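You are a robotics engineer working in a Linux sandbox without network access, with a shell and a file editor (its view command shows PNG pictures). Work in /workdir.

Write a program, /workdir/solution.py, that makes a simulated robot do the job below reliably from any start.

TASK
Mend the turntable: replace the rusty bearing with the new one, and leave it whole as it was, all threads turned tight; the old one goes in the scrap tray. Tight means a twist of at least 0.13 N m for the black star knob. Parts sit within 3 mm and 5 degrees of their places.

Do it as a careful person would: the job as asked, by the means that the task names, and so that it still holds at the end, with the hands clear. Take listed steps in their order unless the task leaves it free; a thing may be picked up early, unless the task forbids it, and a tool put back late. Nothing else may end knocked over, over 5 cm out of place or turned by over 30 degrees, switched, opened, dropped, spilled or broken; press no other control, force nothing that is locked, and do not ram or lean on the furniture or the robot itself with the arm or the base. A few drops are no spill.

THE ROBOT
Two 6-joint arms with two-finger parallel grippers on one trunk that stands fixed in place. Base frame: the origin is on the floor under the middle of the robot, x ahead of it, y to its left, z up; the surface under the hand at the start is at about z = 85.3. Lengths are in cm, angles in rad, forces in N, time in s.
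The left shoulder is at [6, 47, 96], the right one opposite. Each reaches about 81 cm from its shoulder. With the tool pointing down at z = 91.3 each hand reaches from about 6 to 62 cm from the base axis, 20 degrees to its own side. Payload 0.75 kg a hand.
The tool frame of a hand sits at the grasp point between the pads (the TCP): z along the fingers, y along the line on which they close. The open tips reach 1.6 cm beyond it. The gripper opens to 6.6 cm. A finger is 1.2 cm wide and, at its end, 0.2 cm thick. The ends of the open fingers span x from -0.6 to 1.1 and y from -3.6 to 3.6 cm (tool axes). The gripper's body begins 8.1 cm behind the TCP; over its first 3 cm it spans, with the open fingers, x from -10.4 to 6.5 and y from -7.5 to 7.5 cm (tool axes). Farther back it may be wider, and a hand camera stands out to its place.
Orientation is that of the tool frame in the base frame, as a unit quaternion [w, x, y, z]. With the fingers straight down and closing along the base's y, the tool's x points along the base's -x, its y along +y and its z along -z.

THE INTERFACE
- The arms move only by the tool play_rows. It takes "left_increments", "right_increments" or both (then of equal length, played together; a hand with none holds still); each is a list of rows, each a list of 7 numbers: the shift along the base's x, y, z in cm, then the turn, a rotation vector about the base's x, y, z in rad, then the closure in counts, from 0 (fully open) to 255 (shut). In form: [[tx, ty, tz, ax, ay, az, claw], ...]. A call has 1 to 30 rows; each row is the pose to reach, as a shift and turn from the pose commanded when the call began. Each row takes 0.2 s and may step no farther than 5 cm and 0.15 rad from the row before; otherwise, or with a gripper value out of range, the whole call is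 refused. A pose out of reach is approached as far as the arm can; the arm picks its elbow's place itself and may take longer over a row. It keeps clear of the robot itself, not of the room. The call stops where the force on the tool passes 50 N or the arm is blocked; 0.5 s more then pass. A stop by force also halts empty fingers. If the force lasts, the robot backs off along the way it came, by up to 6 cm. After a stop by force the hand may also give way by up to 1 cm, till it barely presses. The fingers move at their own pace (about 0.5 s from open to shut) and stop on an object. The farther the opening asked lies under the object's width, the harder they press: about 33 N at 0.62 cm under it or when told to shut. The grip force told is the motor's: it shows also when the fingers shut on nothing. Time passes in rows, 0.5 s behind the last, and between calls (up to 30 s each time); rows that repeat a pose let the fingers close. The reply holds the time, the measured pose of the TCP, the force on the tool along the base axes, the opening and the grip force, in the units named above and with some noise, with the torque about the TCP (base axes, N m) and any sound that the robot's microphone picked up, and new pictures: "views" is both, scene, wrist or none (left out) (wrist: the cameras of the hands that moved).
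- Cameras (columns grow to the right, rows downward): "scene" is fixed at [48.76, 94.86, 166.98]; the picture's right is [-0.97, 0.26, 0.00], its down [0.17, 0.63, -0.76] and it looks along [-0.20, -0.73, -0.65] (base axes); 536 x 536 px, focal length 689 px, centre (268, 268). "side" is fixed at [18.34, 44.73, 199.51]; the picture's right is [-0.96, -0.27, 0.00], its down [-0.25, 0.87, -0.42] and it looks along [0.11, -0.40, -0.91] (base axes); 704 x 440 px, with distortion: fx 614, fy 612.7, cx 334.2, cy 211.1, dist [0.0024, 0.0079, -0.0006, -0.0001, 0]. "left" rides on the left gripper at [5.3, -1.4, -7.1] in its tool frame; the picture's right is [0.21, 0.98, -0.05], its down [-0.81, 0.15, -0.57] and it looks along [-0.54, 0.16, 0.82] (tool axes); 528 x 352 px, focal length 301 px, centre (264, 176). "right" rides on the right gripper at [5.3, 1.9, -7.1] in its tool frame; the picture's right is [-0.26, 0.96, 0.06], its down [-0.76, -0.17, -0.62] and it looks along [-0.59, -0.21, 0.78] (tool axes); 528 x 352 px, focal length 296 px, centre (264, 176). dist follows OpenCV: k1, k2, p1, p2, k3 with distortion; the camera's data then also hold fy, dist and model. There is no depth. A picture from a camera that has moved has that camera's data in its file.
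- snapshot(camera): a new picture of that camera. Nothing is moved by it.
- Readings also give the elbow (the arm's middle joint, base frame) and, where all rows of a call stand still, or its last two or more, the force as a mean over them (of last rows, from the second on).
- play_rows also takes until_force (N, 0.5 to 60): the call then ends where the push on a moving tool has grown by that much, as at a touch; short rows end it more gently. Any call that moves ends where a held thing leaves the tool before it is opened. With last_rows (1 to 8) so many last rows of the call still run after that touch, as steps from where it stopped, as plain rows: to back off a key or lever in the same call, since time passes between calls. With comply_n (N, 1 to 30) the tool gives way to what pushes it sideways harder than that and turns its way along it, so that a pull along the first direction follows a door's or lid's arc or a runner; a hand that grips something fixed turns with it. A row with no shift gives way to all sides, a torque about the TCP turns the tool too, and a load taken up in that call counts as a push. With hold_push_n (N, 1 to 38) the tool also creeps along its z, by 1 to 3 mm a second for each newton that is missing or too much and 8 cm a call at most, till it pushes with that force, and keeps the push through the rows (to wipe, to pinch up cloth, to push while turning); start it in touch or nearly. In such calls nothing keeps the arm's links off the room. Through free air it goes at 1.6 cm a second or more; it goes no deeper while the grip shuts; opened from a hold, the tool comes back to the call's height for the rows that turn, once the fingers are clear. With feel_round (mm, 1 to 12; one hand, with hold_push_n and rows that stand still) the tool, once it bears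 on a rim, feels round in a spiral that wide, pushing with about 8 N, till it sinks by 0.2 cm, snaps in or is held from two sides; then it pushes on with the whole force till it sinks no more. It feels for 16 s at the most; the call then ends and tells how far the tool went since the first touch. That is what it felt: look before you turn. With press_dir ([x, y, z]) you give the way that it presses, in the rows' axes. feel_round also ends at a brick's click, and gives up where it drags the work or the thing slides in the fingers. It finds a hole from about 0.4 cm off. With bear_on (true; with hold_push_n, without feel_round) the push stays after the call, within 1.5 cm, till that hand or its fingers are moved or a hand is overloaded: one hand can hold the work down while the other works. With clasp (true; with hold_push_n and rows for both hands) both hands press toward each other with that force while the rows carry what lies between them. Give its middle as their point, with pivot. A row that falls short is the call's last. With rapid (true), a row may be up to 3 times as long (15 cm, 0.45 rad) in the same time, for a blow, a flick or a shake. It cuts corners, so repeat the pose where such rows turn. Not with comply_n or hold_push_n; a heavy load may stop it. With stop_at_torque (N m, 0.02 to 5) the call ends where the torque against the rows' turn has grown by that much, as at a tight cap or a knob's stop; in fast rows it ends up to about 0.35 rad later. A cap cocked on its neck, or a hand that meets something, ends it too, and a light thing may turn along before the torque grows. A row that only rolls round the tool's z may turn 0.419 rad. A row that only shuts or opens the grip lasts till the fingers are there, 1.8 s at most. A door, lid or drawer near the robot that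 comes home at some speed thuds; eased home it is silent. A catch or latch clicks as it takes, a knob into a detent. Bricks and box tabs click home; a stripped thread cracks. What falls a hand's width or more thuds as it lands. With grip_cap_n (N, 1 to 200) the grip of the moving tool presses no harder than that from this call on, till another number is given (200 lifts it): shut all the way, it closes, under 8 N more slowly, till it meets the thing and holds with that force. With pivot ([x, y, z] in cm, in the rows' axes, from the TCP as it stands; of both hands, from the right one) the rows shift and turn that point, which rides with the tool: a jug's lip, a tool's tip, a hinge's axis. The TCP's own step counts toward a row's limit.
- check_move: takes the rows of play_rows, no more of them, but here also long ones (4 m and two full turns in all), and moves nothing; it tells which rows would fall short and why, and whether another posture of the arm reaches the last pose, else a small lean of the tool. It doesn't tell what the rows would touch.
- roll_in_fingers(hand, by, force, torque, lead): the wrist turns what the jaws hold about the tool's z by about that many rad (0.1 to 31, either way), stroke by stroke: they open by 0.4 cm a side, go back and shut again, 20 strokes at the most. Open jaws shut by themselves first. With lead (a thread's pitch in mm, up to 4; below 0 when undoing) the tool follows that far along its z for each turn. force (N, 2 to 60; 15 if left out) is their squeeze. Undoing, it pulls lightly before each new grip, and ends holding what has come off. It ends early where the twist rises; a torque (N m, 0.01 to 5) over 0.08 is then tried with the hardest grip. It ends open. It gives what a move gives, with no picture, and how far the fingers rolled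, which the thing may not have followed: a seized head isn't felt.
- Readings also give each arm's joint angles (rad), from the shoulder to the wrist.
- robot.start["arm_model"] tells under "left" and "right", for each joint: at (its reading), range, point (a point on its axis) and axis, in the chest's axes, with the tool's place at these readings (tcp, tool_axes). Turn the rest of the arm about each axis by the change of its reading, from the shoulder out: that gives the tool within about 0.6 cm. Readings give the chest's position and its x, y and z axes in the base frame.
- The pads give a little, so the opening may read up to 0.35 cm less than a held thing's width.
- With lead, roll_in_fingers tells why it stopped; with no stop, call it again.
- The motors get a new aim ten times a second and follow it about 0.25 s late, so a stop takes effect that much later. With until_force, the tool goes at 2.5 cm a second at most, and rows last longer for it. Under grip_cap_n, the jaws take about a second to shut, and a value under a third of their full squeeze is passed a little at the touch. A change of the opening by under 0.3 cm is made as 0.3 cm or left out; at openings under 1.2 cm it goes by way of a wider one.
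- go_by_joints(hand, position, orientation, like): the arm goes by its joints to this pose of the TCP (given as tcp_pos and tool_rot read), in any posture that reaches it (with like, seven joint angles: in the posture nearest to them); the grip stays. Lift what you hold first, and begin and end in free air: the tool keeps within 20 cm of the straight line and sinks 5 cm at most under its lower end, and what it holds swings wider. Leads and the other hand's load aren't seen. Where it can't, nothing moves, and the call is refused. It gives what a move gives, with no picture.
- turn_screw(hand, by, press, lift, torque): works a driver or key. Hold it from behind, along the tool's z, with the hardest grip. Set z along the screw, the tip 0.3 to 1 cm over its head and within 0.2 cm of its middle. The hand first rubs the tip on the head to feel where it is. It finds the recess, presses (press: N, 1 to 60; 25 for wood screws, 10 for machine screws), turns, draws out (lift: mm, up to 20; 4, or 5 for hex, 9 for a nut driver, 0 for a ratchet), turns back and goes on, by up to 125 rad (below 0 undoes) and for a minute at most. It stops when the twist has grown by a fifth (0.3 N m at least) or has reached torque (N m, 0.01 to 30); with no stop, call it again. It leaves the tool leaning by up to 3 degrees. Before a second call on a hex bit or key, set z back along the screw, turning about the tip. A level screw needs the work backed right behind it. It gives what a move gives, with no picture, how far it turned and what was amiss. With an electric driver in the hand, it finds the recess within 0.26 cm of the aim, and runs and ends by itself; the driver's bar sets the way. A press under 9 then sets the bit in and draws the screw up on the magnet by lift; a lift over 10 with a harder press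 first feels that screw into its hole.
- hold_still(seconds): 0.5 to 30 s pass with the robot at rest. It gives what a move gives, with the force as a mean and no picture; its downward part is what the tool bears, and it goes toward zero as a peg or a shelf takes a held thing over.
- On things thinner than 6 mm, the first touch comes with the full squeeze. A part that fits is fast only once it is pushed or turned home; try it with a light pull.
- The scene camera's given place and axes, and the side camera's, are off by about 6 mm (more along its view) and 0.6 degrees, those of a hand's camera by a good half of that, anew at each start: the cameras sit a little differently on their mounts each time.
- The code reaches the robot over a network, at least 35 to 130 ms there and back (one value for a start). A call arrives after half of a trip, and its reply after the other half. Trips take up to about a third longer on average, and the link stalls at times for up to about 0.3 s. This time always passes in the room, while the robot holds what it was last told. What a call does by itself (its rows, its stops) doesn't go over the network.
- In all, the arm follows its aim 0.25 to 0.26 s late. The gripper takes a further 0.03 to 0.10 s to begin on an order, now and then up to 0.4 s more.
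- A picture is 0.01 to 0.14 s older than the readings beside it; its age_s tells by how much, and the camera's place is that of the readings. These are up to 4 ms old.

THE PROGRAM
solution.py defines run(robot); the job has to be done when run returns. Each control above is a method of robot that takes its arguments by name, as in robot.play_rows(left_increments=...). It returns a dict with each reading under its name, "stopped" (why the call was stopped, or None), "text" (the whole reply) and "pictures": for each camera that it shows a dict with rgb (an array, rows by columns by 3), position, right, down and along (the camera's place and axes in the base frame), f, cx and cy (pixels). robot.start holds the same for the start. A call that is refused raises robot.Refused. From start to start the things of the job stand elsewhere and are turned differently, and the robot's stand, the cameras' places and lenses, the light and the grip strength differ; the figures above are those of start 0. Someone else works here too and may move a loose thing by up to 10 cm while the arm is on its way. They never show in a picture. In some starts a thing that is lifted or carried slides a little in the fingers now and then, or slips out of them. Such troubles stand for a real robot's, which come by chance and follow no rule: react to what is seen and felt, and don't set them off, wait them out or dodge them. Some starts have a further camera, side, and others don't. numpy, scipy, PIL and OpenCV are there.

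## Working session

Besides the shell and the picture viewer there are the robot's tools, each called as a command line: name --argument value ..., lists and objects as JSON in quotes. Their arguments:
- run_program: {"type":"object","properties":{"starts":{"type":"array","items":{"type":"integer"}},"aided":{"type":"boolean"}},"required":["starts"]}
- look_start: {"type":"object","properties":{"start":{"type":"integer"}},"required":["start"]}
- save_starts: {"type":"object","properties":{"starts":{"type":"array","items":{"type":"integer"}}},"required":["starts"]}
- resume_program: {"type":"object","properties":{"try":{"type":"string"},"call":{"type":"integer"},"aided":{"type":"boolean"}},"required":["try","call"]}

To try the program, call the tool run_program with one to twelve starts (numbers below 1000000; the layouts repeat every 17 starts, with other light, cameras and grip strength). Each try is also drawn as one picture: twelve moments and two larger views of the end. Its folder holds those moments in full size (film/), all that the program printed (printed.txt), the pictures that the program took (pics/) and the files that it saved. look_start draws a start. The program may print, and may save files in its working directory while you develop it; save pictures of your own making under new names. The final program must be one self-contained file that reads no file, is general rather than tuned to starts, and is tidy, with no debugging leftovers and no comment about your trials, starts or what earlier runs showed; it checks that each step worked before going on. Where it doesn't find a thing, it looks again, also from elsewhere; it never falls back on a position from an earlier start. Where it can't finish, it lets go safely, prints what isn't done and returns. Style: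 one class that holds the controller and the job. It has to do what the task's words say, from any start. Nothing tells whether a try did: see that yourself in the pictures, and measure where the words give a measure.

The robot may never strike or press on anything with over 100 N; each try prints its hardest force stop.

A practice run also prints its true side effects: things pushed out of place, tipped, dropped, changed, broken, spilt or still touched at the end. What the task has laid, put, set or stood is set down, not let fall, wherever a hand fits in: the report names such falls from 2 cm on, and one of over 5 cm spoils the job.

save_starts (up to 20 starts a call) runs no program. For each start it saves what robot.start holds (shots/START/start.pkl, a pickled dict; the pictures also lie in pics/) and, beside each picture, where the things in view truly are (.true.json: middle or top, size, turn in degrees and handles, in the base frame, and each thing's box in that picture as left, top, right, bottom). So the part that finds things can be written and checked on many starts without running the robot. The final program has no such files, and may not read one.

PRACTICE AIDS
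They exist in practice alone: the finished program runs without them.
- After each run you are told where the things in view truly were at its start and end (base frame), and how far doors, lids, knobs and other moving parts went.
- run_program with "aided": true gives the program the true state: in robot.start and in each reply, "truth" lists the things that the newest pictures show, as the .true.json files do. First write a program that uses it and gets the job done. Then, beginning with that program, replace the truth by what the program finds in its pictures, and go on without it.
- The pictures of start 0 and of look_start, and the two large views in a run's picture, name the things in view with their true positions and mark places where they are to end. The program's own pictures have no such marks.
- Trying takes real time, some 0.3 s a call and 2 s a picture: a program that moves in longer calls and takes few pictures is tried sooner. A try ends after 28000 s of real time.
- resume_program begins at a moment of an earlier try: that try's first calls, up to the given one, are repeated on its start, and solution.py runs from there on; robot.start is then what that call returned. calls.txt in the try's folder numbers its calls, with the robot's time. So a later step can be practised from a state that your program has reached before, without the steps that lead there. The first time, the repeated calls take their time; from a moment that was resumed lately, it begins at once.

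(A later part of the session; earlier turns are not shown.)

```bash
cd /workdir && cat src/g_move* src/h_search* src/i_watch*
```

```text
    # ------------------------------------------------------------ moving

    def read(self, reply):
        for hand, arm in self.arms.items():
            rotation = Rotation.from_quat(np.roll(reply[hand + "_tool_rot"], -1)).as_matrix()
            angles = np.array(reply[hand + "_joint angles"], float)[JOINTS]
            by_joints = forward(arm, angles)[0][:3, :3]
            rotation = turn(turn_vector(by_joints @ rotation.T) / 2) @ rotation
            arm.angles = inverse(arm, pose(reply[hand + "_tcp_pos"], rotation), angles)
            arm.width, arm.elbow = reply[hand + "_width"], np.array(reply[hand + "_elbow"])
            arm.twist = reply[hand + "_moment"][2]

    def play(self, hand, aims, **options):
        """Send the joints through these aims, a row each. Returns why it stopped, if it did."""
        arm = self.arms[hand]
        aims = within_row_limits(arm, aims)
        for first in range(0, len(aims), 30):
            batch, before = aims[first:first + 30], arm.angles
            origin = forward(arm, arm.aim)[0]
            rows = [difference(forward(arm, aim)[0], origin).tolist() + [arm.claw] for aim in batch]
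            try:
                reply = self.robot.play_rows(**{hand + "_increments": rows}, **options)
            except self.robot.Refused as refusal:
                raise Trouble("a move was refused: %s" % refusal) from refusal
            self.read(reply)
            arm.aim = batch[-1]
            drift = 0.0001 + 0.001 * min(norm(arm.angles - before), 1)
            self.covariance[arm.errors, arm.errors] += (drift * np.array([.4, .4, .4, 1, 1, 1])) ** 2
            self.put_frame(hand, hand + " root", pose(), [0.03] * 3 + [0.0015] * 3)
            if reply["stopped"] or "out of reach" in reply["text"]:
                for each in self.arms.values() if reply["stopped"] else [arm]:
                    each.aim, each.corrected = idle_aim(each), 0
                return reply["stopped"] or "the %s hand fell short of a pose" % hand
        return None

    def joints_for(self, hand, target, near):
        """The joint readings at which the tool truly has the target pose."""
        arm = self.arms[hand]
        errors = self.state[arm.errors]
        return inverse(arm, inv(self.where(hand + " root")) @ target, near + errors) - errors

    def move(self, hand, *targets, step=2.5, swing=0.09, touching=False, **options):
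        """Go through the poses in straight lines, leading each joint by its sag and friction.

        In free air, what the joints are then still off by corrects the estimate of their aim.
        """
        arm = self.arms[hand]
        origin, angles, aims = self.where(hand), arm.angles, []
        sag, friction = joint_lag(arm, angles)
        lead = np.clip((arm.aim - angles - sag) / friction, -1, 1)
        low = np.minimum(np.maximum(arm.limits[:, 0], LEAST_BEND), angles - 0.02)
        for target in targets:
            way, corner = difference(target, origin), angles
            count = int(max(norm(way[:3]) / step, norm(way[3:]) / swing)) + 1
            for share in np.arange(1, count + 1) / count:
                previous = angles
                angles = self.joints_for(hand, between(origin, target, share), angles)
                if (angles < low).any() or (angles > arm.limits[:, 1]).any():
                    raise Trouble("a pose is out of the %s hand's reach" % hand)
                sag, friction = joint_lag(arm, angles)
                lead = np.clip(lead + (angles - previous) / 0.001, -1, 1)
                aims.append(angles + sag + friction * lead)
            origin = target
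        stopped = self.play(hand, aims + aims[-1:], **options)
        for name in self.riding_on(hand):
            if "left the tool" in (stopped or "") or arm.width < 0.6 * SHAPES[name].width:
                self.known.remove(name)
                raise Trouble("the %s has slipped out of the fingers" % name)
        if stopped and not touching:
            raise Trouble(stopped)
        if not touching:
            stuck = np.clip(arm.aim - arm.angles - sag, -friction, friction)
            sliding = np.abs(angles - corner) > 0.005
            aim = (arm.aim + arm.angles + sag + np.where(sliding, friction * lead, stuck)) / 2
            correction = (forward(arm, aim)[0] - forward(arm, arm.aim)[0])[:3, 3]
            if norm(arm.corrected + correction) < MOST_CORRECTION:
                arm.aim, arm.corrected = aim, arm.corrected + correction
        return stopped

    def settle(self, hand, target, tolerance):
        """Come down along the same short run-up until the finger ends stop near enough."""
        run_up = 0.8 * UP + 0.3 * level(self.bearing_from(hand, target[:3, 3]) + np.pi / 2)
        held_up = 0
        for attempt in range(9):
            self.move(hand, shifted(target, run_up), target, step=0.6)
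            miss = carry(target, TIP) - self.tip(hand)
            held_up = held_up + 1 if miss[2] < -0.6 else 0
            if held_up == 3:
                raise Trouble("something is in the way of the fingers")
            if norm(miss * [1, 1, 0.35]) < tolerance * (1 + attempt / 4):
                break

    def arm_line(self, hand, tool):
        """Points along an arm up to its gripper's body, seen from above."""
        return np.linspace(self.arms[hand].points[1], carry(tool, WRIST / 2), 8)[:, :2]

    def travel(self, hand, target, make_way=True):
        """Go up, across and down to a pose: high near the turntable and low away from it."""
        origin, other, stations = self.where(hand), OTHER[hand], []
        for share in np.linspace(0, 1, int(norm(difference(target, origin)[:2]) / 5.5) + 2):
            station = between(origin, target, share)
            tip = carry(station, TIP)
            height = np.interp(self.arm_gap(hand, tip), [12, 20], [HIGH_WAY, LOW_WAY])
            station = shifted(station, UP * max((self.on_axis(height) - tip)[2], 0))
            excess = max(self.stretch(hand, station) - REACH - 1, 0)
            stations.append(shifted(station, -excess * level(self.bearing_from(hand, tip))))
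        swept = np.vstack([self.arm_line(hand, station) for station in stations[1:]])
        if make_way and cdist(swept, self.arm_line(other, self.where(other))).min() < 20:
            self.rest(other)
        self.move(hand, *stations, target, step=3.0, swing=0.12)

    def leeway(self, hand, target, but=None):
        """About how near a hand at this pose comes to the parts that stand about and the tray."""
        circle, points = level(np.linspace(0, 2 * np.pi, 48)), [np.zeros((1, 3))]
        for name in set(self.riding_on("bench") + self.riding_on("base")) - {but}:
            points += [carry(self.body(name), share * radius * circle + top * UP)
                       for _, top, radius, _ in SHAPES[name].solids for share in (0.75, 1)]
        if self.tray is not None:
            rim = circle / np.abs(circle[:, :2] / TRAY.half).max(1, keepdims=True)
            points.append(carry(self.tray, rim) + self.place("bench") + TRAY.height * UP)
        points = carry(inv(target), np.vstack(points))
        return min(outside_hull(hull, points).min() for hull in hand_hulls(self.arms[hand].width))

    def hover(self, hand, point, back, height, lean, aside=0.0):
        """Bring a hand to where its camera looks at a point from some way back and above."""
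        bearing = self.bearing_from(hand, point) + aside
        back = min(back, self.distance_from(hand, point) - 22)
        tip = point - back * level(bearing) + height * UP
        target = tool_pose(tip, bearing, self.lean_for(hand, tip, bearing, lean))
        while self.leeway(hand, target) < 2:
            target = shifted(target, UP)
        way = difference(target, self.where(hand))
        if norm(way[:3]) > 2 or norm(way[3:]) > 0.1:
            self.travel(hand, target)

    def rest(self, hand):
        """Take a hand out of the other one's way."""
        shoulder = self.arms[hand].points[1]
        bearing = -0.3 * np.sign(shoulder[1])
        tip = shoulder * [1, 1, 0] + 34 * level(bearing) + self.place("bench") + 22 * UP
        self.travel(hand, tool_pose(tip, bearing, 0.25), make_way=False)

    def set_fingers(self, hand, width):
        arm = self.arms[hand]
        arm.claw = int(np.clip(255 * (1 - width / OPEN_WIDTH), 0, 255))
        if width:
            sag, friction = joint_lag(arm, arm.angles)
            self.play(hand, [arm.angles + sag + np.clip(arm.aim - arm.angles - sag, -friction, friction)])
        else:
            self.play(hand, [arm.aim])

    def distance_from(self, hand, points):
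        return norm((points - self.arms[hand].points[1])[..., :2], axis=-1)

    def hand_for(self, name, place):
        """The hand that takes a part from the bench or, if that can't reach it, the nearer one."""
        hand = "right" if name == "rusty bearing" else "left"
        if self.distance_from(hand, place) < FARTHEST + 2:
            return hand
        return min(HANDS, key=lambda each: self.distance_from(each, place))

    def bearing_from(self, hand, point):
        return heading(point - self.arms[hand].points[1])

    def bearing_of(self, hand):
        """The bearing toward which a hand leans."""
        return wrapped(heading(self.where(hand)[:3, 1]) - np.pi / 2)

    def stretch(self, hand, target):
        return norm(carry(target, WRIST) - self.arms[hand].points[1])

    def lean_for(self, hand, tip, bearing, least):
        """The least lean with which the finger ends reach a point."""
        for lean in np.arange(least, 0.95, 0.02):
            if self.stretch(hand, tool_pose(tip, bearing, lean)) < REACH:
                return lean
        raise Trouble("a place is out of the %s hand's reach" % hand)

    # ------------------------------------------------------------ searching the bench

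    def clear_pixels(self, view):
        """Where a view's rays reach the bench steeply, past the robot and the known parts."""
        if view.clear is None:
            rows, columns = view.rgb.shape[:2]
            pixels = np.stack(np.meshgrid(np.arange(1.5, columns, 4), np.arange(1.5, rows, 4)), -1)
            flat = (pixels.reshape(-1, 2) - view.centre) / view.focal
            rays, eye = unit(np.c_[flat, np.ones(len(flat))]) @ view.pose[:3, :3].T, view.pose[:3, 3]
            points = eye + rays * (self.place("bench") - eye)[2] / np.minimum(rays[:, 2:], -0.1)
            hidden = (rays[:, 2] > -0.35) | self.behind_parts(view, points, self.known)
            for hull in self.robot_hulls(view.camera):
                hidden |= behind_hull(hull, points, eye, 0.2)
            clear = (~hidden).reshape(pixels.shape[:2]).astype(np.float32)
            view.clear = cv2.resize(clear, (columns, rows))
        return view.clear

    def match(self, view, names, shifts):
        """How well things match a view in edges and colour at each shift, and their share in view."""
        outline = self.outline(view, names, alone=True)
        some = np.s_[::len(outline.points) // 80 + 1]
        pixels = project(view, outline.points[some] + shifts[:, None])
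        seen = sample(self.clear_pixels(view), pixels)
        blur = 3.0 if view.camera in HANDS or len(names) > 1 else 1.0
        match = (edge_match(view, pixels, outline.normals[some], blur) * seen).mean(1)
        own = pixels[:, outline.owners[some] == 0]
        inside = 0.8 * own + 0.2 * own.mean(1, keepdims=True)
        tint = sample(colour_mask(view, SHAPES[names[0]].colour), inside).mean(1)
        return np.array([match * np.minimum(tint / 0.35, 1), seen.mean(1)])

    def likely_places(self, names, views):
        """The places on the bench where a part, or a stack of parts, matches the views best."""
        side, sums = int(5 / CELL), np.zeros((2, *GRID.shape[:2]))
        for view in views:
            coloured = self.clear_pixels(view) * colour_mask(view, SHAPES[names[0]].colour)
            nearby = room_in(on_bench(view, coloured, self.place("bench")[2]) == 0) < 5
            for row, column in np.ndindex(len(GRID) // side, len(GRID[0]) // side):
                tile = np.s_[row * side:(row + 1) * side, column * side:(column + 1) * side]
                if nearby[tile].any():
                    cells = GRID[tile].reshape(-1, 3)
                    self.put_frame(names[0], "bench", pose(cells.mean(0)), [0] * 6)
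                    found = self.match(view, names, cells - cells.mean(0))
                    sums[(..., *tile)] += found.reshape(2, side, side)
        distance = np.minimum(*(self.distance_from(hand, GRID) for hand in HANDS))
        scores = sums[0] / (sums[1] + 0.5) * (distance > 22) * (distance < FARTHEST + 2)
        if self.tray is not None:
            scores[outside_tray(self.tray, GRID) < 1] /= 2
        for other in self.riding_on("bench"):
            scores[norm((GRID - self.place(other))[..., :2], axis=2) < self.radius_of(other)] /= 2
        places = []
        while len(places) < 6 and scores.max() > 0.06:
            places.append(GRID[np.unravel_index(scores.argmax(), scores.shape)])
            scores[norm(GRID - places[-1], axis=2) < 3] = 0
        return places

    def lay_near(self, names, place, angle, views):
        """Lay a part on the bench at a tilt, turned and shifted so as to match the views best."""
        name, trials = names[0], []
        shifts = (GRID[:15, :15] - GRID[7, 7]).reshape(-1, 3)
        waist = place + self.scale * waist_height(name, angle) * UP
        foot = pose(-self.scale * np.mean(SHAPES[name].waist) * UP, turn(UP * np.pi / STAR.lobes))
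        for aside in np.radians(np.arange(0, 360, 12)) if angle or name == "knob" else [0]:
            toward = self.bearing_from(self.hand_for(name, place), place) + np.pi + aside
            local = pose(waist, turn(UP * toward) @ turn([0, angle, 0])) @ foot
            self.put_frame(name, "bench", local, [0] * 6)
            scores = sum(self.match(view, names, shifts)[0] for view in views)
            trials.append((scores.max() + 0.02 * np.cos(aside), shifted(local, shifts[scores.argmax()])))
        deviation = 0.5 + self.radius_of(name) / 10
        self.put_frame(name, "bench", max(trials, key=lambda trial: trial[0])[1],
                       [deviation, deviation, 0, 0, 0, 0.1])

    def fit_at(self, names, place, views):
        """How things best fit the views near a place: standing, propped on something, or fallen."""
        name, prior, fits = names[0], (self.state, self.covariance), []
        ways = [(0, 0), (0, 1)] + [(angle, 0) for angle in SHAPES[name].falls]
        for angle, propped in ways[:1] if name == "base" else ways:
            self.state, self.covariance = map(np.copy, prior)
            self.lay_near(names, place * [1, 1, 0] + propped * UP, angle, views)
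            self.doubt(name, propped * np.array([0, 0, 0.6, 0.15, 0.15, 0]))
            shares = [self.fit(view, names, 0.57) for view in views]
            score = sum(filter(None, shares)) / (len(shares) - shares.count(None) + 0.5)
            fits.append(Record(score=score - 0.08 * bool(fits), first=shares[0],
                               place=self.place(name), local=self.frames[name].local,
                               filter=(self.state, self.covariance)))
        self.state, self.covariance = prior
        return max(fits, key=lambda fit: fit.score)

    def red_map(self, views):
        """What the views show at the height of the tray's walls: 1 red, -1 not red, 0 unseen."""
        height = self.place("bench")[2] + 0.7 * TRAY.height
        red, seen = 0, 0
        for view in views:
            clear = self.clear_pixels(view) * (3 if view.camera in HANDS else 1)
            red = red + on_bench(view, clear * colour_mask(view, "red"), height)
            seen = seen + on_bench(view, clear, height)
        return (2 * red - seen) / np.maximum(seen, 1)

    def spot_tray(self, views):
        """Lay the tray's rectangle on what the views show red. Returns how well it fits (0..1)."""
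        evidence, patch, best = self.red_map(views), GRID[:81, :81] - GRID[40, 40], 0.0
        for angle in np.radians(np.arange(0, 180, 4)):
            outside = outside_tray(pose(rotation=turn(UP * angle)), patch)
            inside, border = outside < 0, np.abs(outside - 1.25) < 0.75
            score = cv2.filter2D(evidence, -1, inside / inside.sum() - border / border.sum()) / 2
            if score.max() > best:
                cell = np.unravel_index(score.argmax(), score.shape)
                best, tray = score.max(), pose(GRID[cell], turn(UP * angle))
        if best > 0.3:
            self.tray = tray
        return best

    def map_bare_bench(self, view):
        """Note the plain stretches that a view shows joined to what is known to be bench."""
        height = self.place("bench")[2]
        tones = on_bench(view, cv2.GaussianBlur(view.tones, (0, 0), 0.8), height)
        tones = cv2.medianBlur(tones, 5)
        slopes = [cv2.Sobel(tones, -1, *order) / 8 for order in ((1, 0), (0, 1))]
        edges = norm(np.dstack([slope - cv2.blur(slope, (7, 7)) for slope in slopes]), axis=2)
        usable = self.clear_pixels(view) * (1 - colour_mask(view, "dark"))
        plain = (edges < 1.8) & (on_bench(view, usable, height) > 0.99)
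        _, patches = cv2.connectedComponents((room_in(plain) > 1.2).astype(np.uint8))
        votes = np.bincount(patches[self.free | (self.off_axis(GRID) < 12)], minlength=2)
        bare = np.isin(patches, np.flatnonzero(votes[1:] > 60) + 1).astype(np.uint8)
        self.free |= plain & (cv2.dilate(bare, np.ones((11, 11))) > 0)

    def free_spot(self, name, takers, lean):
        """A place with room for a part and the fingers, which the takers reach at a lean."""
        radius = self.radius_of(name)
        room = np.minimum(room_in(self.free & ~self.taken) + 0.7, outside_tray(self.tray, GRID))
        for other in set(self.riding_on("bench")) - {name}:
            distance = norm((GRID - self.place(other))[..., :2], axis=2)
            room = np.minimum(room, distance - max(self.radius_of(other), 3.7))
        overhang = self.place("base")[0] - self.radius_of("base") - (GRID[..., 0] - radius)
        cost = (5 * np.maximum(max(radius + 1.5, 5.2) - room, 0) + 0.1 * self.off_axis(GRID)
                + np.maximum(overhang, 0))
        for taker in takers:
            distance, gap = self.distance_from(taker, GRID), self.arm_gap(taker, GRID)
            farthest = REACH - 1 - WRIST[2] * np.sin(lean)
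            cost += 0.3 * np.maximum(np.abs(distance - 48) - 6, 0) + np.maximum(18 - gap, 0)
            cost[(distance > min(farthest, FARTHEST)) | (gap < 10)] = np.inf
        cost[room < radius + 0.8] = np.inf
        if np.isinf(cost.min()):
            raise Trouble("there is no room for the " + name)
        return GRID[np.unravel_index(cost.argmin(), cost.shape)] + self.place("bench")

    # ------------------------------------------------------------ keeping track

    def stack_on(self, name):
        """A part and the round parts that it bears."""
        return [name] + [other for other in SHAPES if self.bearer(other) == name and other != "knob"]

    def find_knob_spin(self, view):
        frame, step = self.frames["knob"], pose(rotation=turn(UP * 2 * np.pi / STAR.lobes / 12))
        trials = []
        for _ in range(12):
            frame.local = frame.local @ step
            outline = self.outline(view, ["knob"], alone=True)
            trials.append((edge_match(view, outline.pixels[None], outline.normals, 3.0).mean(),
                           frame.local))
        frame.local = max(trials, key=lambda trial: trial[0])[1]

    def follow(self, names, views):
        """Fit things where they should be or, if no view shows them there, farther off.

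        Returns whether they were found, or None if they are out of view.
        """
        before = self.covariance
        for deviations in SHIFTS[self.bearer(names[0])]:
            self.covariance = before.copy()
            self.doubt(names[0], deviations)
            shares = [self.fit(view, names, 0.58) for view in views]
            if any(shares):
                return True
        self.covariance = before
        return False if 0 in shares else None

    def see_turntable(self, views, without=None):
        names = [name for name in self.stack_on("base") if name != without]
        if self.follow(names, views) is False:
            self.known.remove("base")
            raise Trouble("the turntable is not where it was")

    def see(self, name, cameras):
        """Measure a part anew, and the turntable with it if that is where the part is."""
        views = [self.look(camera) for camera in cameras]
        if self.off_axis(self.place(name)) < 5:
            self.see_turntable(views, without=name)
        if not self.follow([name], views):
            if self.bearer(name) not in HANDS:
                self.known.remove(name)
            raise Trouble("the %s is not where it was" % name)

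    def lookouts(self, hand, near):
        """Points along the bench for a hand to look at, nearest first."""
        shoulder = self.arms[hand].points[1] * [1, 1, 0] + self.place("bench")
        points = shoulder + [[36, side * np.sign(shoulder[1]), 0] for side in (10, -10, -30, -48)]
        return sorted(points, key=lambda point: norm(point - near))

    def adopt(self, name, fit):
        self.frames[name].local, (self.state, self.covariance) = fit.local, fit.filter

    def confirm(self, names, place):
        """Take a close look at a place where a part seems to be."""
        hand = self.hand_for(names[0], place)
        point = place * [1, 1, 0] + self.place("bench")
        self.hover(hand, point, *((17, 25, 0) if "base" in names else (5, 11, 0.1)))
        fit = self.fit_at(names, place, [self.look(camera) for camera in [hand] + self.fixed_cameras])
        if fit.first and fit.score > 0.25:
            self.adopt(names[0], fit)
            self.known += names
        return names[0] in self.known

    def find_on_spindle(self, name):
        """Look for a part that got away at the spindle: on its seat, or stuck higher up."""
        self.watch_spindle()
        self.hover("left", self.place("base"), 7, 17, 0.3)
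        views, seat = [self.look(hand) for hand in ("right", "left")], SHAPES[name].seat
        self.see_turntable(views, without=name)
        scores = {}
        for height in np.arange(seat, SPINDLE_END, 0.08):
            self.put_frame(name, "base", pose(height * UP), SHIFTS["base"][1])
            scores[height] = 0
            for view in views:
                outline = self.outline(view, [name], alone=True)
                scores[height] += edge_match(view, outline.pixels[None], outline.normals, 1.0).mean()
        self.frames[name].local[2, 3] = max(scores, key=scores.get)
        if name == "knob":
            self.find_knob_spin(views[1])
        self.known.append(name)
        if not any([self.fit(view, [name], 0.6) for view in views]):
            self.known.remove(name)
        return name in self.known

    def find(self, name):
        """Search for a part: where it last was, then from other places along the bench."""
        names, last_place = self.stack_on(name), self.place(name)
        self.known = [other for other in self.known if other not in names]
        if name != "base" and self.off_axis(last_place) < 2:
            if self.find_on_spindle(name):
                return
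        elif last_place[:2].any() and self.confirm(names, last_place):
            return
        first = self.hand_for(name, last_place)
        lookouts = [(hand, point) for hand in (first, OTHER[first])
                    for point in self.lookouts(hand, self.tip(hand))]
        for hand, point in [(first, None)] + lookouts:
            if point is not None:
                self.hover(hand, point, 17, 25, 0)
            views = [self.look(camera) for camera in self.fixed_cameras + [hand]]
            fits = [self.fit_at(names, place, views) for place in self.likely_places(names, views)]
            for fit in sorted(fits, key=lambda fit: -fit.score)[:2]:
                if fit.score > 0.2:
                    self.adopt(name, fit)
                    if self.confirm(names, fit.place):
                        return
        raise Trouble("the %s is nowhere to be seen" % name)

    def tray_is_there(self):
        """Whether the cameras show next to nothing but red where the tray should be."""
        evidence = self.red_map([self.look(camera) for camera in self.fixed_cameras + ["right"]])
        return evidence[outside_tray(self.tray, GRID) < -1].clip(max=0).mean() > -0.2

    def find_tray(self):
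        """Find the tray in the fixed cameras or from the right hand, and look at it closely."""
        for point in [None] + self.lookouts("right", self.place("base")):
            if point is not None:
                self.hover("right", point, 17, 25, 0)
            if self.spot_tray([self.look(camera) for camera in self.fixed_cameras + ["right"]]) > 0.3:
                self.hover("right", self.tray[:3, 3] + self.place("bench"), 7, 14, 0.1)
                view = self.look("right")
                if self.spot_tray([view]) > 0.55:
                    return self.map_bare_bench(view)
        raise Trouble("the scrap tray is nowhere to be seen")
```

```bash
cd /workdir && cat src/k_hold* src/m_knob*
```

```text
    # ------------------------------------------------------------ handling parts

    def carry_pose(self, hand, name, place, bearing):
        """The tool's pose that holds a part upright with its foot at a place."""
        tool, part = self.where(hand), self.where(name)
        rotation = turn(unit(np.cross(part[:3, 2], UP)) * tilt(part)) @ tool[:3, :3]
        rotation = turn(UP * (bearing + np.pi / 2 - heading(rotation[:, 1]))) @ rotation
        return pose(place - rotation @ (inv(tool) @ part)[:3, 3], rotation)

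    def grip_pose(self, name, bearing, lean):
        return tool_pose(self.place(name) + UP * SHAPES[name].grip * self.scale, bearing, lean)

    def close_on(self, hand, name, tolerance=0.35):
        """Shut the fingers and check that the part is between them."""
        arm, shape = self.arms[hand], SHAPES[name]
        self.set_fingers(hand, 0)
        if abs(arm.width + 0.15 - shape.width * self.scale) > tolerance:
            self.set_fingers(hand, OPEN_WIDTH)
            raise Trouble("the fingers did not get hold of the " + name)
        self.hand_frame_to(name, hand, [0.1, 0.1, 0.1, 0.01, 0.03, 0.01])
        arm.load = shape.weight * self.scale ** 3

    def release(self, hand, name, parent, place, width=OPEN_WIDTH):
        """Open the fingers on a part that now rests at a place of the bench or the base."""
        spin = turn(UP * heading(self.where(name)[:3, 0]))
        self.put_frame(name, parent, pose(place, spin), 1.5 * SHIFTS[parent][0])
        self.arms[hand].load = 0.0
        self.set_fingers(hand, width)

    def rise(self, hand, height):
        self.move(hand, shifted(self.where(hand), height * UP), step=0.8)

    def press_base(self):
        self.move("right", shifted(self.where("right"), -0.3 * UP), touching=True)

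    @contextmanager
    def base_held(self):
        """Press the right hand's fingers on the base meanwhile, so that it stays in place."""
        arm, origin = self.arms["right"], self.where("right")
        bearing = self.bearing_from("left", self.place("base")) + 1.95
        touch = tool_pose(self.on_axis(1.45) - 5.9 * self.scale * level(bearing), bearing, 0.8)
        clear = touch @ pose([0, 0, -7])
        self.set_fingers("right", 4.0)
        self.move("right", clear)
        try:
            self.move("right", shifted(touch, 0.8 * UP), step=1.2)
            self.move("right", shifted(touch, -0.5 * UP), step=0.4, touching=True)
            arm.load = -HOLD_DOWN
            self.press_base()
            if abs(self.tip("right") - carry(touch, TIP))[2] > 0.6:
                raise Trouble("the right hand did not come down on the base")
            yield
        finally:
            arm.load = 0.0
            self.move("right", shifted(touch, 0.8 * UP), clear, step=0.8)
            self.move("right", origin)
            self.set_fingers("right", OPEN_WIDTH)

    def grasp_on_spindle(self, name):
        self.watch_spindle()
        bearing = self.bearing_from("left", self.place("base"))
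        lean = self.lean_for("left", self.on_axis(HIGH_WAY), bearing, SHAPES[name].lean)
        self.travel("left", shifted(self.grip_pose(name, bearing, lean), 3 * UP))
        self.see(name, HANDS)
        self.settle("left", self.grip_pose(name, bearing, lean), 0.06)
        self.close_on("left", name)

    def check_hold(self, name):
        """See how a tight part lies in the fingers, and let go of it before they slide off."""
        self.follow([name], [self.look("left")])
        depth = (self.tip("left") - self.place(name))[2] / self.scale
        if abs(depth - SHAPES[name].grip) > 0.55 and self.height_of(name) < 10.5:
            self.move("left", self.where("left"), touching=True)
            self.release("left", name, "base", self.height_of(name) * UP)
            raise Trouble("the %s has slid in the fingers" % name)

    def slide(self, name, goal, firmness=0.0):
        """Move the held part along the spindle, wringing it to and fro where it sticks.

        Short strides on the way up keep the pull from lifting the base. On the way down the
        part is home once it goes no farther under a push of firmness (N).
        """
        arm, weight = self.arms["left"], SHAPES[name].weight * self.scale ** 3
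        bearing = self.bearing_from("left", self.place("base"))
        way, aside = (1, -0.2) if goal > SPINDLE_END else (-1, 0)
        wringing = [(0.25, aside + WRING), (0.75, aside - WRING), (1, aside)]
        effort, stride, stalls = 0.0, 0.5, 0
        for count in range(90):
            start, sticking = self.height_of(name), effort > 2.4
            length = min(stride, max(way * (goal - start), 0) + 0.4)
            targets = [self.carry_pose("left", name, self.on_axis(start + way * share * length),
                                       bearing + angle)
                       for share, angle in (wringing if sticking else [(1, 0)])]
            arm.load = weight + way * effort
            self.move("left", *targets, step=0.6, swing=0.12, touching=True)
            arm.load, height = weight, self.height_of(name)
            gain = way * (height - start)
            stalls = stalls + 1 if gain < 0.06 else 0
            if height > goal if way > 0 else stalls and height < goal + 0.3 and effort >= firmness:
                return
            if stalls > 12:
                break
            most = (MOST_PULL + 0.5 * stalls) * self.scale ** 3 if way > 0 else MOST_PUSH
            effort = np.clip(effort + 5 * min(length - gain, 0.6), 0, most)
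            if length - gain < 0.3 and effort < 2.4:
                stride = min(2 * stride, 1.8)
            else:
                stride = np.interp(way * effort, [4, 9], [0.7, 0.35])
            if sticking and effort > 5 and count % 3 == 0:
                self.check_hold(name)
        raise Trouble("the %s is stuck on the spindle" % name)

    def roomiest_grip(self, hand, name, least_lean):
        """The bearing and lean for taking a part from the bench without touching its neighbours."""
        radial, costs = self.bearing_from(hand, self.place(name)), {}
        for bearing in radial + np.linspace(-1.2, 1.2, 13):
            bearing = self.knob_bearing(bearing) if name == "knob" else bearing
            with suppress(Trouble):
                grip = bearing, self.lean_for(hand, self.place(name) + 3 * UP, bearing, least_lean)
                leeway = self.leeway(hand, self.grip_pose(name, *grip), but=name)
                costs[grip] = abs(bearing - radial) - 3 * min(leeway, 0.7)
        if not costs:
            raise Trouble("the %s is out of the %s hand's reach" % (name, hand))
        return min(costs, key=costs.get)

    def fallen_grip(self, hand, name):
        """The grip across a fallen part that lets the hand turn it farthest toward upright.

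        Returns the tool's pose, the lean to which the hand then goes, and the tilt that is left.
        """
        part = self.where(name)
        waist = carry(self.body(name), np.mean(SHAPES[name].waist) * UP)
        waist[2] = max(waist[2], self.place("bench")[2] + OVERREACH + 0.3)
        way = 1 if part[:3, 2] @ level(self.bearing_from(hand, waist)) > 0 else -1
        for lean in np.linspace(*LEANS, 13)[::way]:
            grip = tool_pose(waist, heading(way * part[:3, 2]), lean) @ pose(OVERREACH * UP)
            for roll in (0, 0.15, -0.15, 0.3, -0.3):
                target = swung(grip, waist, roll * part[:3, 2])
                lowest = carry(target, np.vstack(hand_hulls(self.arms[hand].width)))[:, 2].min()
                if (self.stretch(hand, shifted(target, 4 * UP)) < REACH + 1
                        and lowest > self.place("bench")[2] + 0.05
                        and self.leeway(hand, target, but=name) > 0.15):
                    end = np.clip(lean + way * tilt(part), *LEANS)
                    return target, end, tilt(part) - abs(end - lean)
        raise Trouble("the fallen %s can't be gripped where it lies" % name)

    def stand_up(self, hand, name):
        """Turn a fallen part toward upright and set it down; how it then lies has to be seen."""
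        self.set_fingers(hand, min(SHAPES[name].width * self.scale + 2, OPEN_WIDTH))
        grip, lean, angle = self.fallen_grip(hand, name)
        spot = self.free_spot(name, [hand], LEANS[0])
        self.move(hand, shifted(grip, 7 * UP), shifted(grip, 3 * UP))
        self.see(name, [hand])
        self.settle(hand, self.fallen_grip(hand, name)[0], 0.1)
        self.close_on(hand, name, 0.7)
        waist = spot + self.scale * waist_height(name, angle) * UP
        target = tool_pose(waist, self.bearing_from(hand, spot), lean) @ pose(OVERREACH * UP)
        self.travel(hand, shifted(target, 2 * UP))
        self.move(hand, shifted(target, -0.5 * UP), step=0.35, touching=True)
        self.move(hand, self.where(hand), touching=True)
        self.release(hand, name, "bench", spot * [1, 1, 0])
        self.rise(hand, 5.0)

    def pick_up(self, hand, name, lean):
        """Take a part from the bench; if it is too far off, the other hand brings it nearer."""
        taker = self.hand_for(name, self.place(name))
        if taker != hand:
            self.pick_up(taker, name, 0.3)
            self.park(taker, name, HANDS)
        for _ in range(5):
            self.hover(hand, self.place(name), 3, 8, min(lean, 0.4))
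            self.see(name, [hand])
            if tilt(self.where(name)) < 0.6:
                break
            self.stand_up(hand, name)
            self.find(name)
        else:
            raise Trouble("the %s does not stand up" % name)
        grip = self.roomiest_grip(hand, name, lean)
        self.move(hand, *(shifted(self.grip_pose(name, *grip), height * UP) for height in (6, 2.8)))
        self.see(name, [hand])
        self.settle(hand, self.grip_pose(name, *grip), 0.1)
        self.close_on(hand, name)
        self.rise(hand, 1.5)

    def laying_pose(self, hand, name, place, bearing):
        """As carry_pose, but with the part tipped onto its edge if the wrist needs that."""
        target = self.carry_pose(hand, name, place, bearing)
        least = self.lean_for(hand, carry(target, TIP), bearing, 0)
        excess = lean_of(target) - np.clip(lean_of(target), least, 0.6)
        edge = place + np.sign(excess) * self.radius_of(name) * level(bearing)
        return swung(target, edge, excess * level(bearing + np.pi / 2))

    def set_down(self, hand, name, spot, bearing, width=OPEN_WIDTH):
        """Lower the held part onto a spot till it is borne, and let go."""
        def clearance():
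            part = self.where(name)
            return part[2, 3] - self.radius_of(name) * np.sin(tilt(part)) - spot[2]

        self.follow([name], [self.look(hand)])
        self.move(hand, self.laying_pose(hand, name, spot + 0.7 * UP, bearing), step=0.8)
        if clearance() < 1.5:
            self.move(hand, self.laying_pose(hand, name, spot - 0.7 * UP, bearing), step=0.35,
                      touching=True)
        if abs(clearance()) > 0.45:
            self.taken |= norm((GRID - spot)[..., :2], axis=2) < self.radius_of(name) + 2
            raise Trouble("the %s did not come down on a level place" % name)
        place = np.r_[self.place(name)[:2], spot[2]] - self.place("bench")
        self.move(hand, self.where(hand), touching=True)
        self.release(hand, name, "bench", place, width)
        self.rise(hand, 3.5)

    def park(self, hand, name, takers):
        spot = self.free_spot(name, takers, SHAPES[name].lean)
        bearing = self.bearing_from(hand, spot)
        self.travel(hand, self.laying_pose(hand, name, spot + 4 * UP, bearing))
        self.set_down(hand, name, spot, bearing)

    def hold_over_spindle(self, name, bearing):
        """Bring the held part's hole just over the spindle's end."""
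        self.watch_spindle()
        self.travel("left", self.carry_pose("left", name, self.on_axis(SPINDLE_END + 1.5), bearing))
        self.see(name, HANDS)
        for _ in range(4):
            over = self.on_axis(SPINDLE_END + 0.4)
            self.settle("left", self.carry_pose("left", name, over, bearing), 0.05)
            self.see(name, HANDS)
            if self.off_axis(self.place(name)) < 0.09 and tilt(self.where(name)) < 0.02:
                break

    def put_on_spindle(self, name):
        bearing = self.bearing_from("left", self.place("base"))
        self.hold_over_spindle(name, bearing)
        if not SHAPES[name].lean - 0.12 < lean_of(self.where("left")) < 0.72:
            raise Trouble("the %s has turned in the fingers" % name)
        inside = self.on_axis(SPINDLE_END - 0.9)
        self.move("left", self.carry_pose("left", name, inside, bearing), step=0.3, touching=True)
        if self.height_of(name) > SPINDLE_END - 0.4:
            raise Trouble("the %s did not go onto the spindle" % name)

    # ------------------------------------------------------------ the knob

    def stroke_ends(self):
        """The hand's bearings at the clockwise and the other end of a stroke, and its lean."""
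        middle = self.bearing_from("left", self.place("base"))
        lean = self.lean_for("left", self.on_axis(16), middle + STROKE, SHAPES["knob"].lean)
        return middle - STROKE, middle + STROKE, lean

    def knob_bearing(self, wanted):
        """The bearing nearest to the wanted one at which each finger meets two lobes."""
        spin = heading(self.where("knob")[:3, 0])
        return wanted + wrapped(spin - wanted, 2 * np.pi / STAR.lobes)

    def grasp_knob(self, wanted, lean):
        target = self.grip_pose("knob", self.knob_bearing(wanted), lean)
        self.move("left", target, swing=0.13)
        if norm((self.tip("left") - carry(target, TIP)) * [1, 1, 0.45]) > 0.17:
            self.settle("left", target, 0.12)
        self.close_on("left", "knob")

    def turn_knob(self, bearing, **options):
        """Turn the held knob along its thread till the hand has this bearing."""
        angle = wrapped(bearing - self.bearing_of("left"))
        foot = self.on_axis(self.height_of("knob") + PITCH * angle / (2 * np.pi))
        return self.move("left", self.carry_pose("left", "knob", foot, bearing), touching=True,
                         **options)

    def knob_is_loose(self):
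        """Try the held knob with a light pull."""
        seated, height = self.where("left"), self.height_of("knob")
        self.move("left", shifted(seated, 0.5 * UP), touching=True)
        if self.height_of("knob") > height + 0.25:
            return True
        self.move("left", seated, touching=True)
        return False

    def go_to_knob(self, bearing, lean):
        self.watch_spindle()
        self.travel("left", shifted(self.grip_pose("knob", self.knob_bearing(bearing), lean), 3 * UP))
        self.see("knob", HANDS)

    def unscrew_knob(self):
        """Turn the knob off its thread, stroke by stroke, and end holding it."""
        first, last, lean = self.stroke_ends()
        self.go_to_knob(first + 0.35, lean)
        for stroke in range(MOST_STROKES):
            height = self.height_of("knob") + PITCH / 3
            self.grasp_knob(first + 0.35, lean)
            if stroke == 0:
                with self.base_held():
                    self.turn_knob(self.bearing_of("left") + 0.4, swing=0.05)
            self.turn_knob(last, swing=0.13)
            if height > THREAD_START - 0.25 and self.knob_is_loose():
                return
            self.release("left", "knob", "base", height * UP, KNOB_OPENING)
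            if stroke % 3 == 0:
                self.see("knob", ["left"])
        raise Trouble("the knob does not come off")

    def start_knob(self):
        """Set the held knob on the spindle's end and turn it till its thread holds."""
        last, first, _ = self.stroke_ends()
        self.hold_over_spindle("knob", first)
        inside = self.on_axis(THREAD_START - 0.3)
        self.move("left", self.carry_pose("left", "knob", inside, first), step=0.3, touching=True)
        self.arms["left"].load = -2.0
        self.turn_knob(last)
        self.arms["left"].load = 0.0
        if self.knob_is_loose():
            raise Trouble("the knob's thread has not caught")
        self.release("left", "knob", "base", self.height_of("knob") * UP, KNOB_OPENING)

    def running_stroke(self, last):
        """Turn the held knob briskly. Returns whether it has gone stiff or is nearly home."""
        return (self.turn_knob(last, swing=0.13, stop_at_torque=0.6)
                or self.arms["left"].twist > 0.7 * TIGHT
                or self.height_of("knob") < SHAPES["knob"].seat + 0.17)

    def tightening_stroke(self, last):
        """Turn the held knob slowly, feeling for its twist. Returns whether it has come tight."""
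        arm = self.arms["left"]
        for _ in range(6):
            if not self.turn_knob(last, swing=0.045, stop_at_torque=0.25) and arm.twist < 0.7 * TIGHT:
                break
            self.press_base()           # a stop makes both arms slack
            for _ in range(3):
                self.turn_knob(self.bearing_of("left") - 0.07)
                if arm.twist > TIGHT:
                    return True
            if wrapped(self.bearing_of("left") - last) < 0.1:
                break
        return False

    def screw_knob(self, span, stroke):
        """Make clockwise strokes over a span, with a new grip for each, till one reports its end."""
        last, _, lean = self.stroke_ends()
        for count in range(MOST_STROKES):
            if count % 3 == 0:
                self.see("knob", ["left"])
            height = self.height_of("knob") - PITCH * span / (2 * np.pi)
            self.grasp_knob(last + span - 0.25, lean)
            done = stroke(last)
            self.release("left", "knob", "base", height * UP, KNOB_OPENING)
            if done:
                return
        raise Trouble("the knob does not come tight")

    def tighten_knob(self):
        self.screw_knob(2 * STROKE, self.running_stroke)
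        with self.base_held():
            self.screw_knob(STROKE, self.tightening_stroke)
        self.rise("left", 3.5)
```

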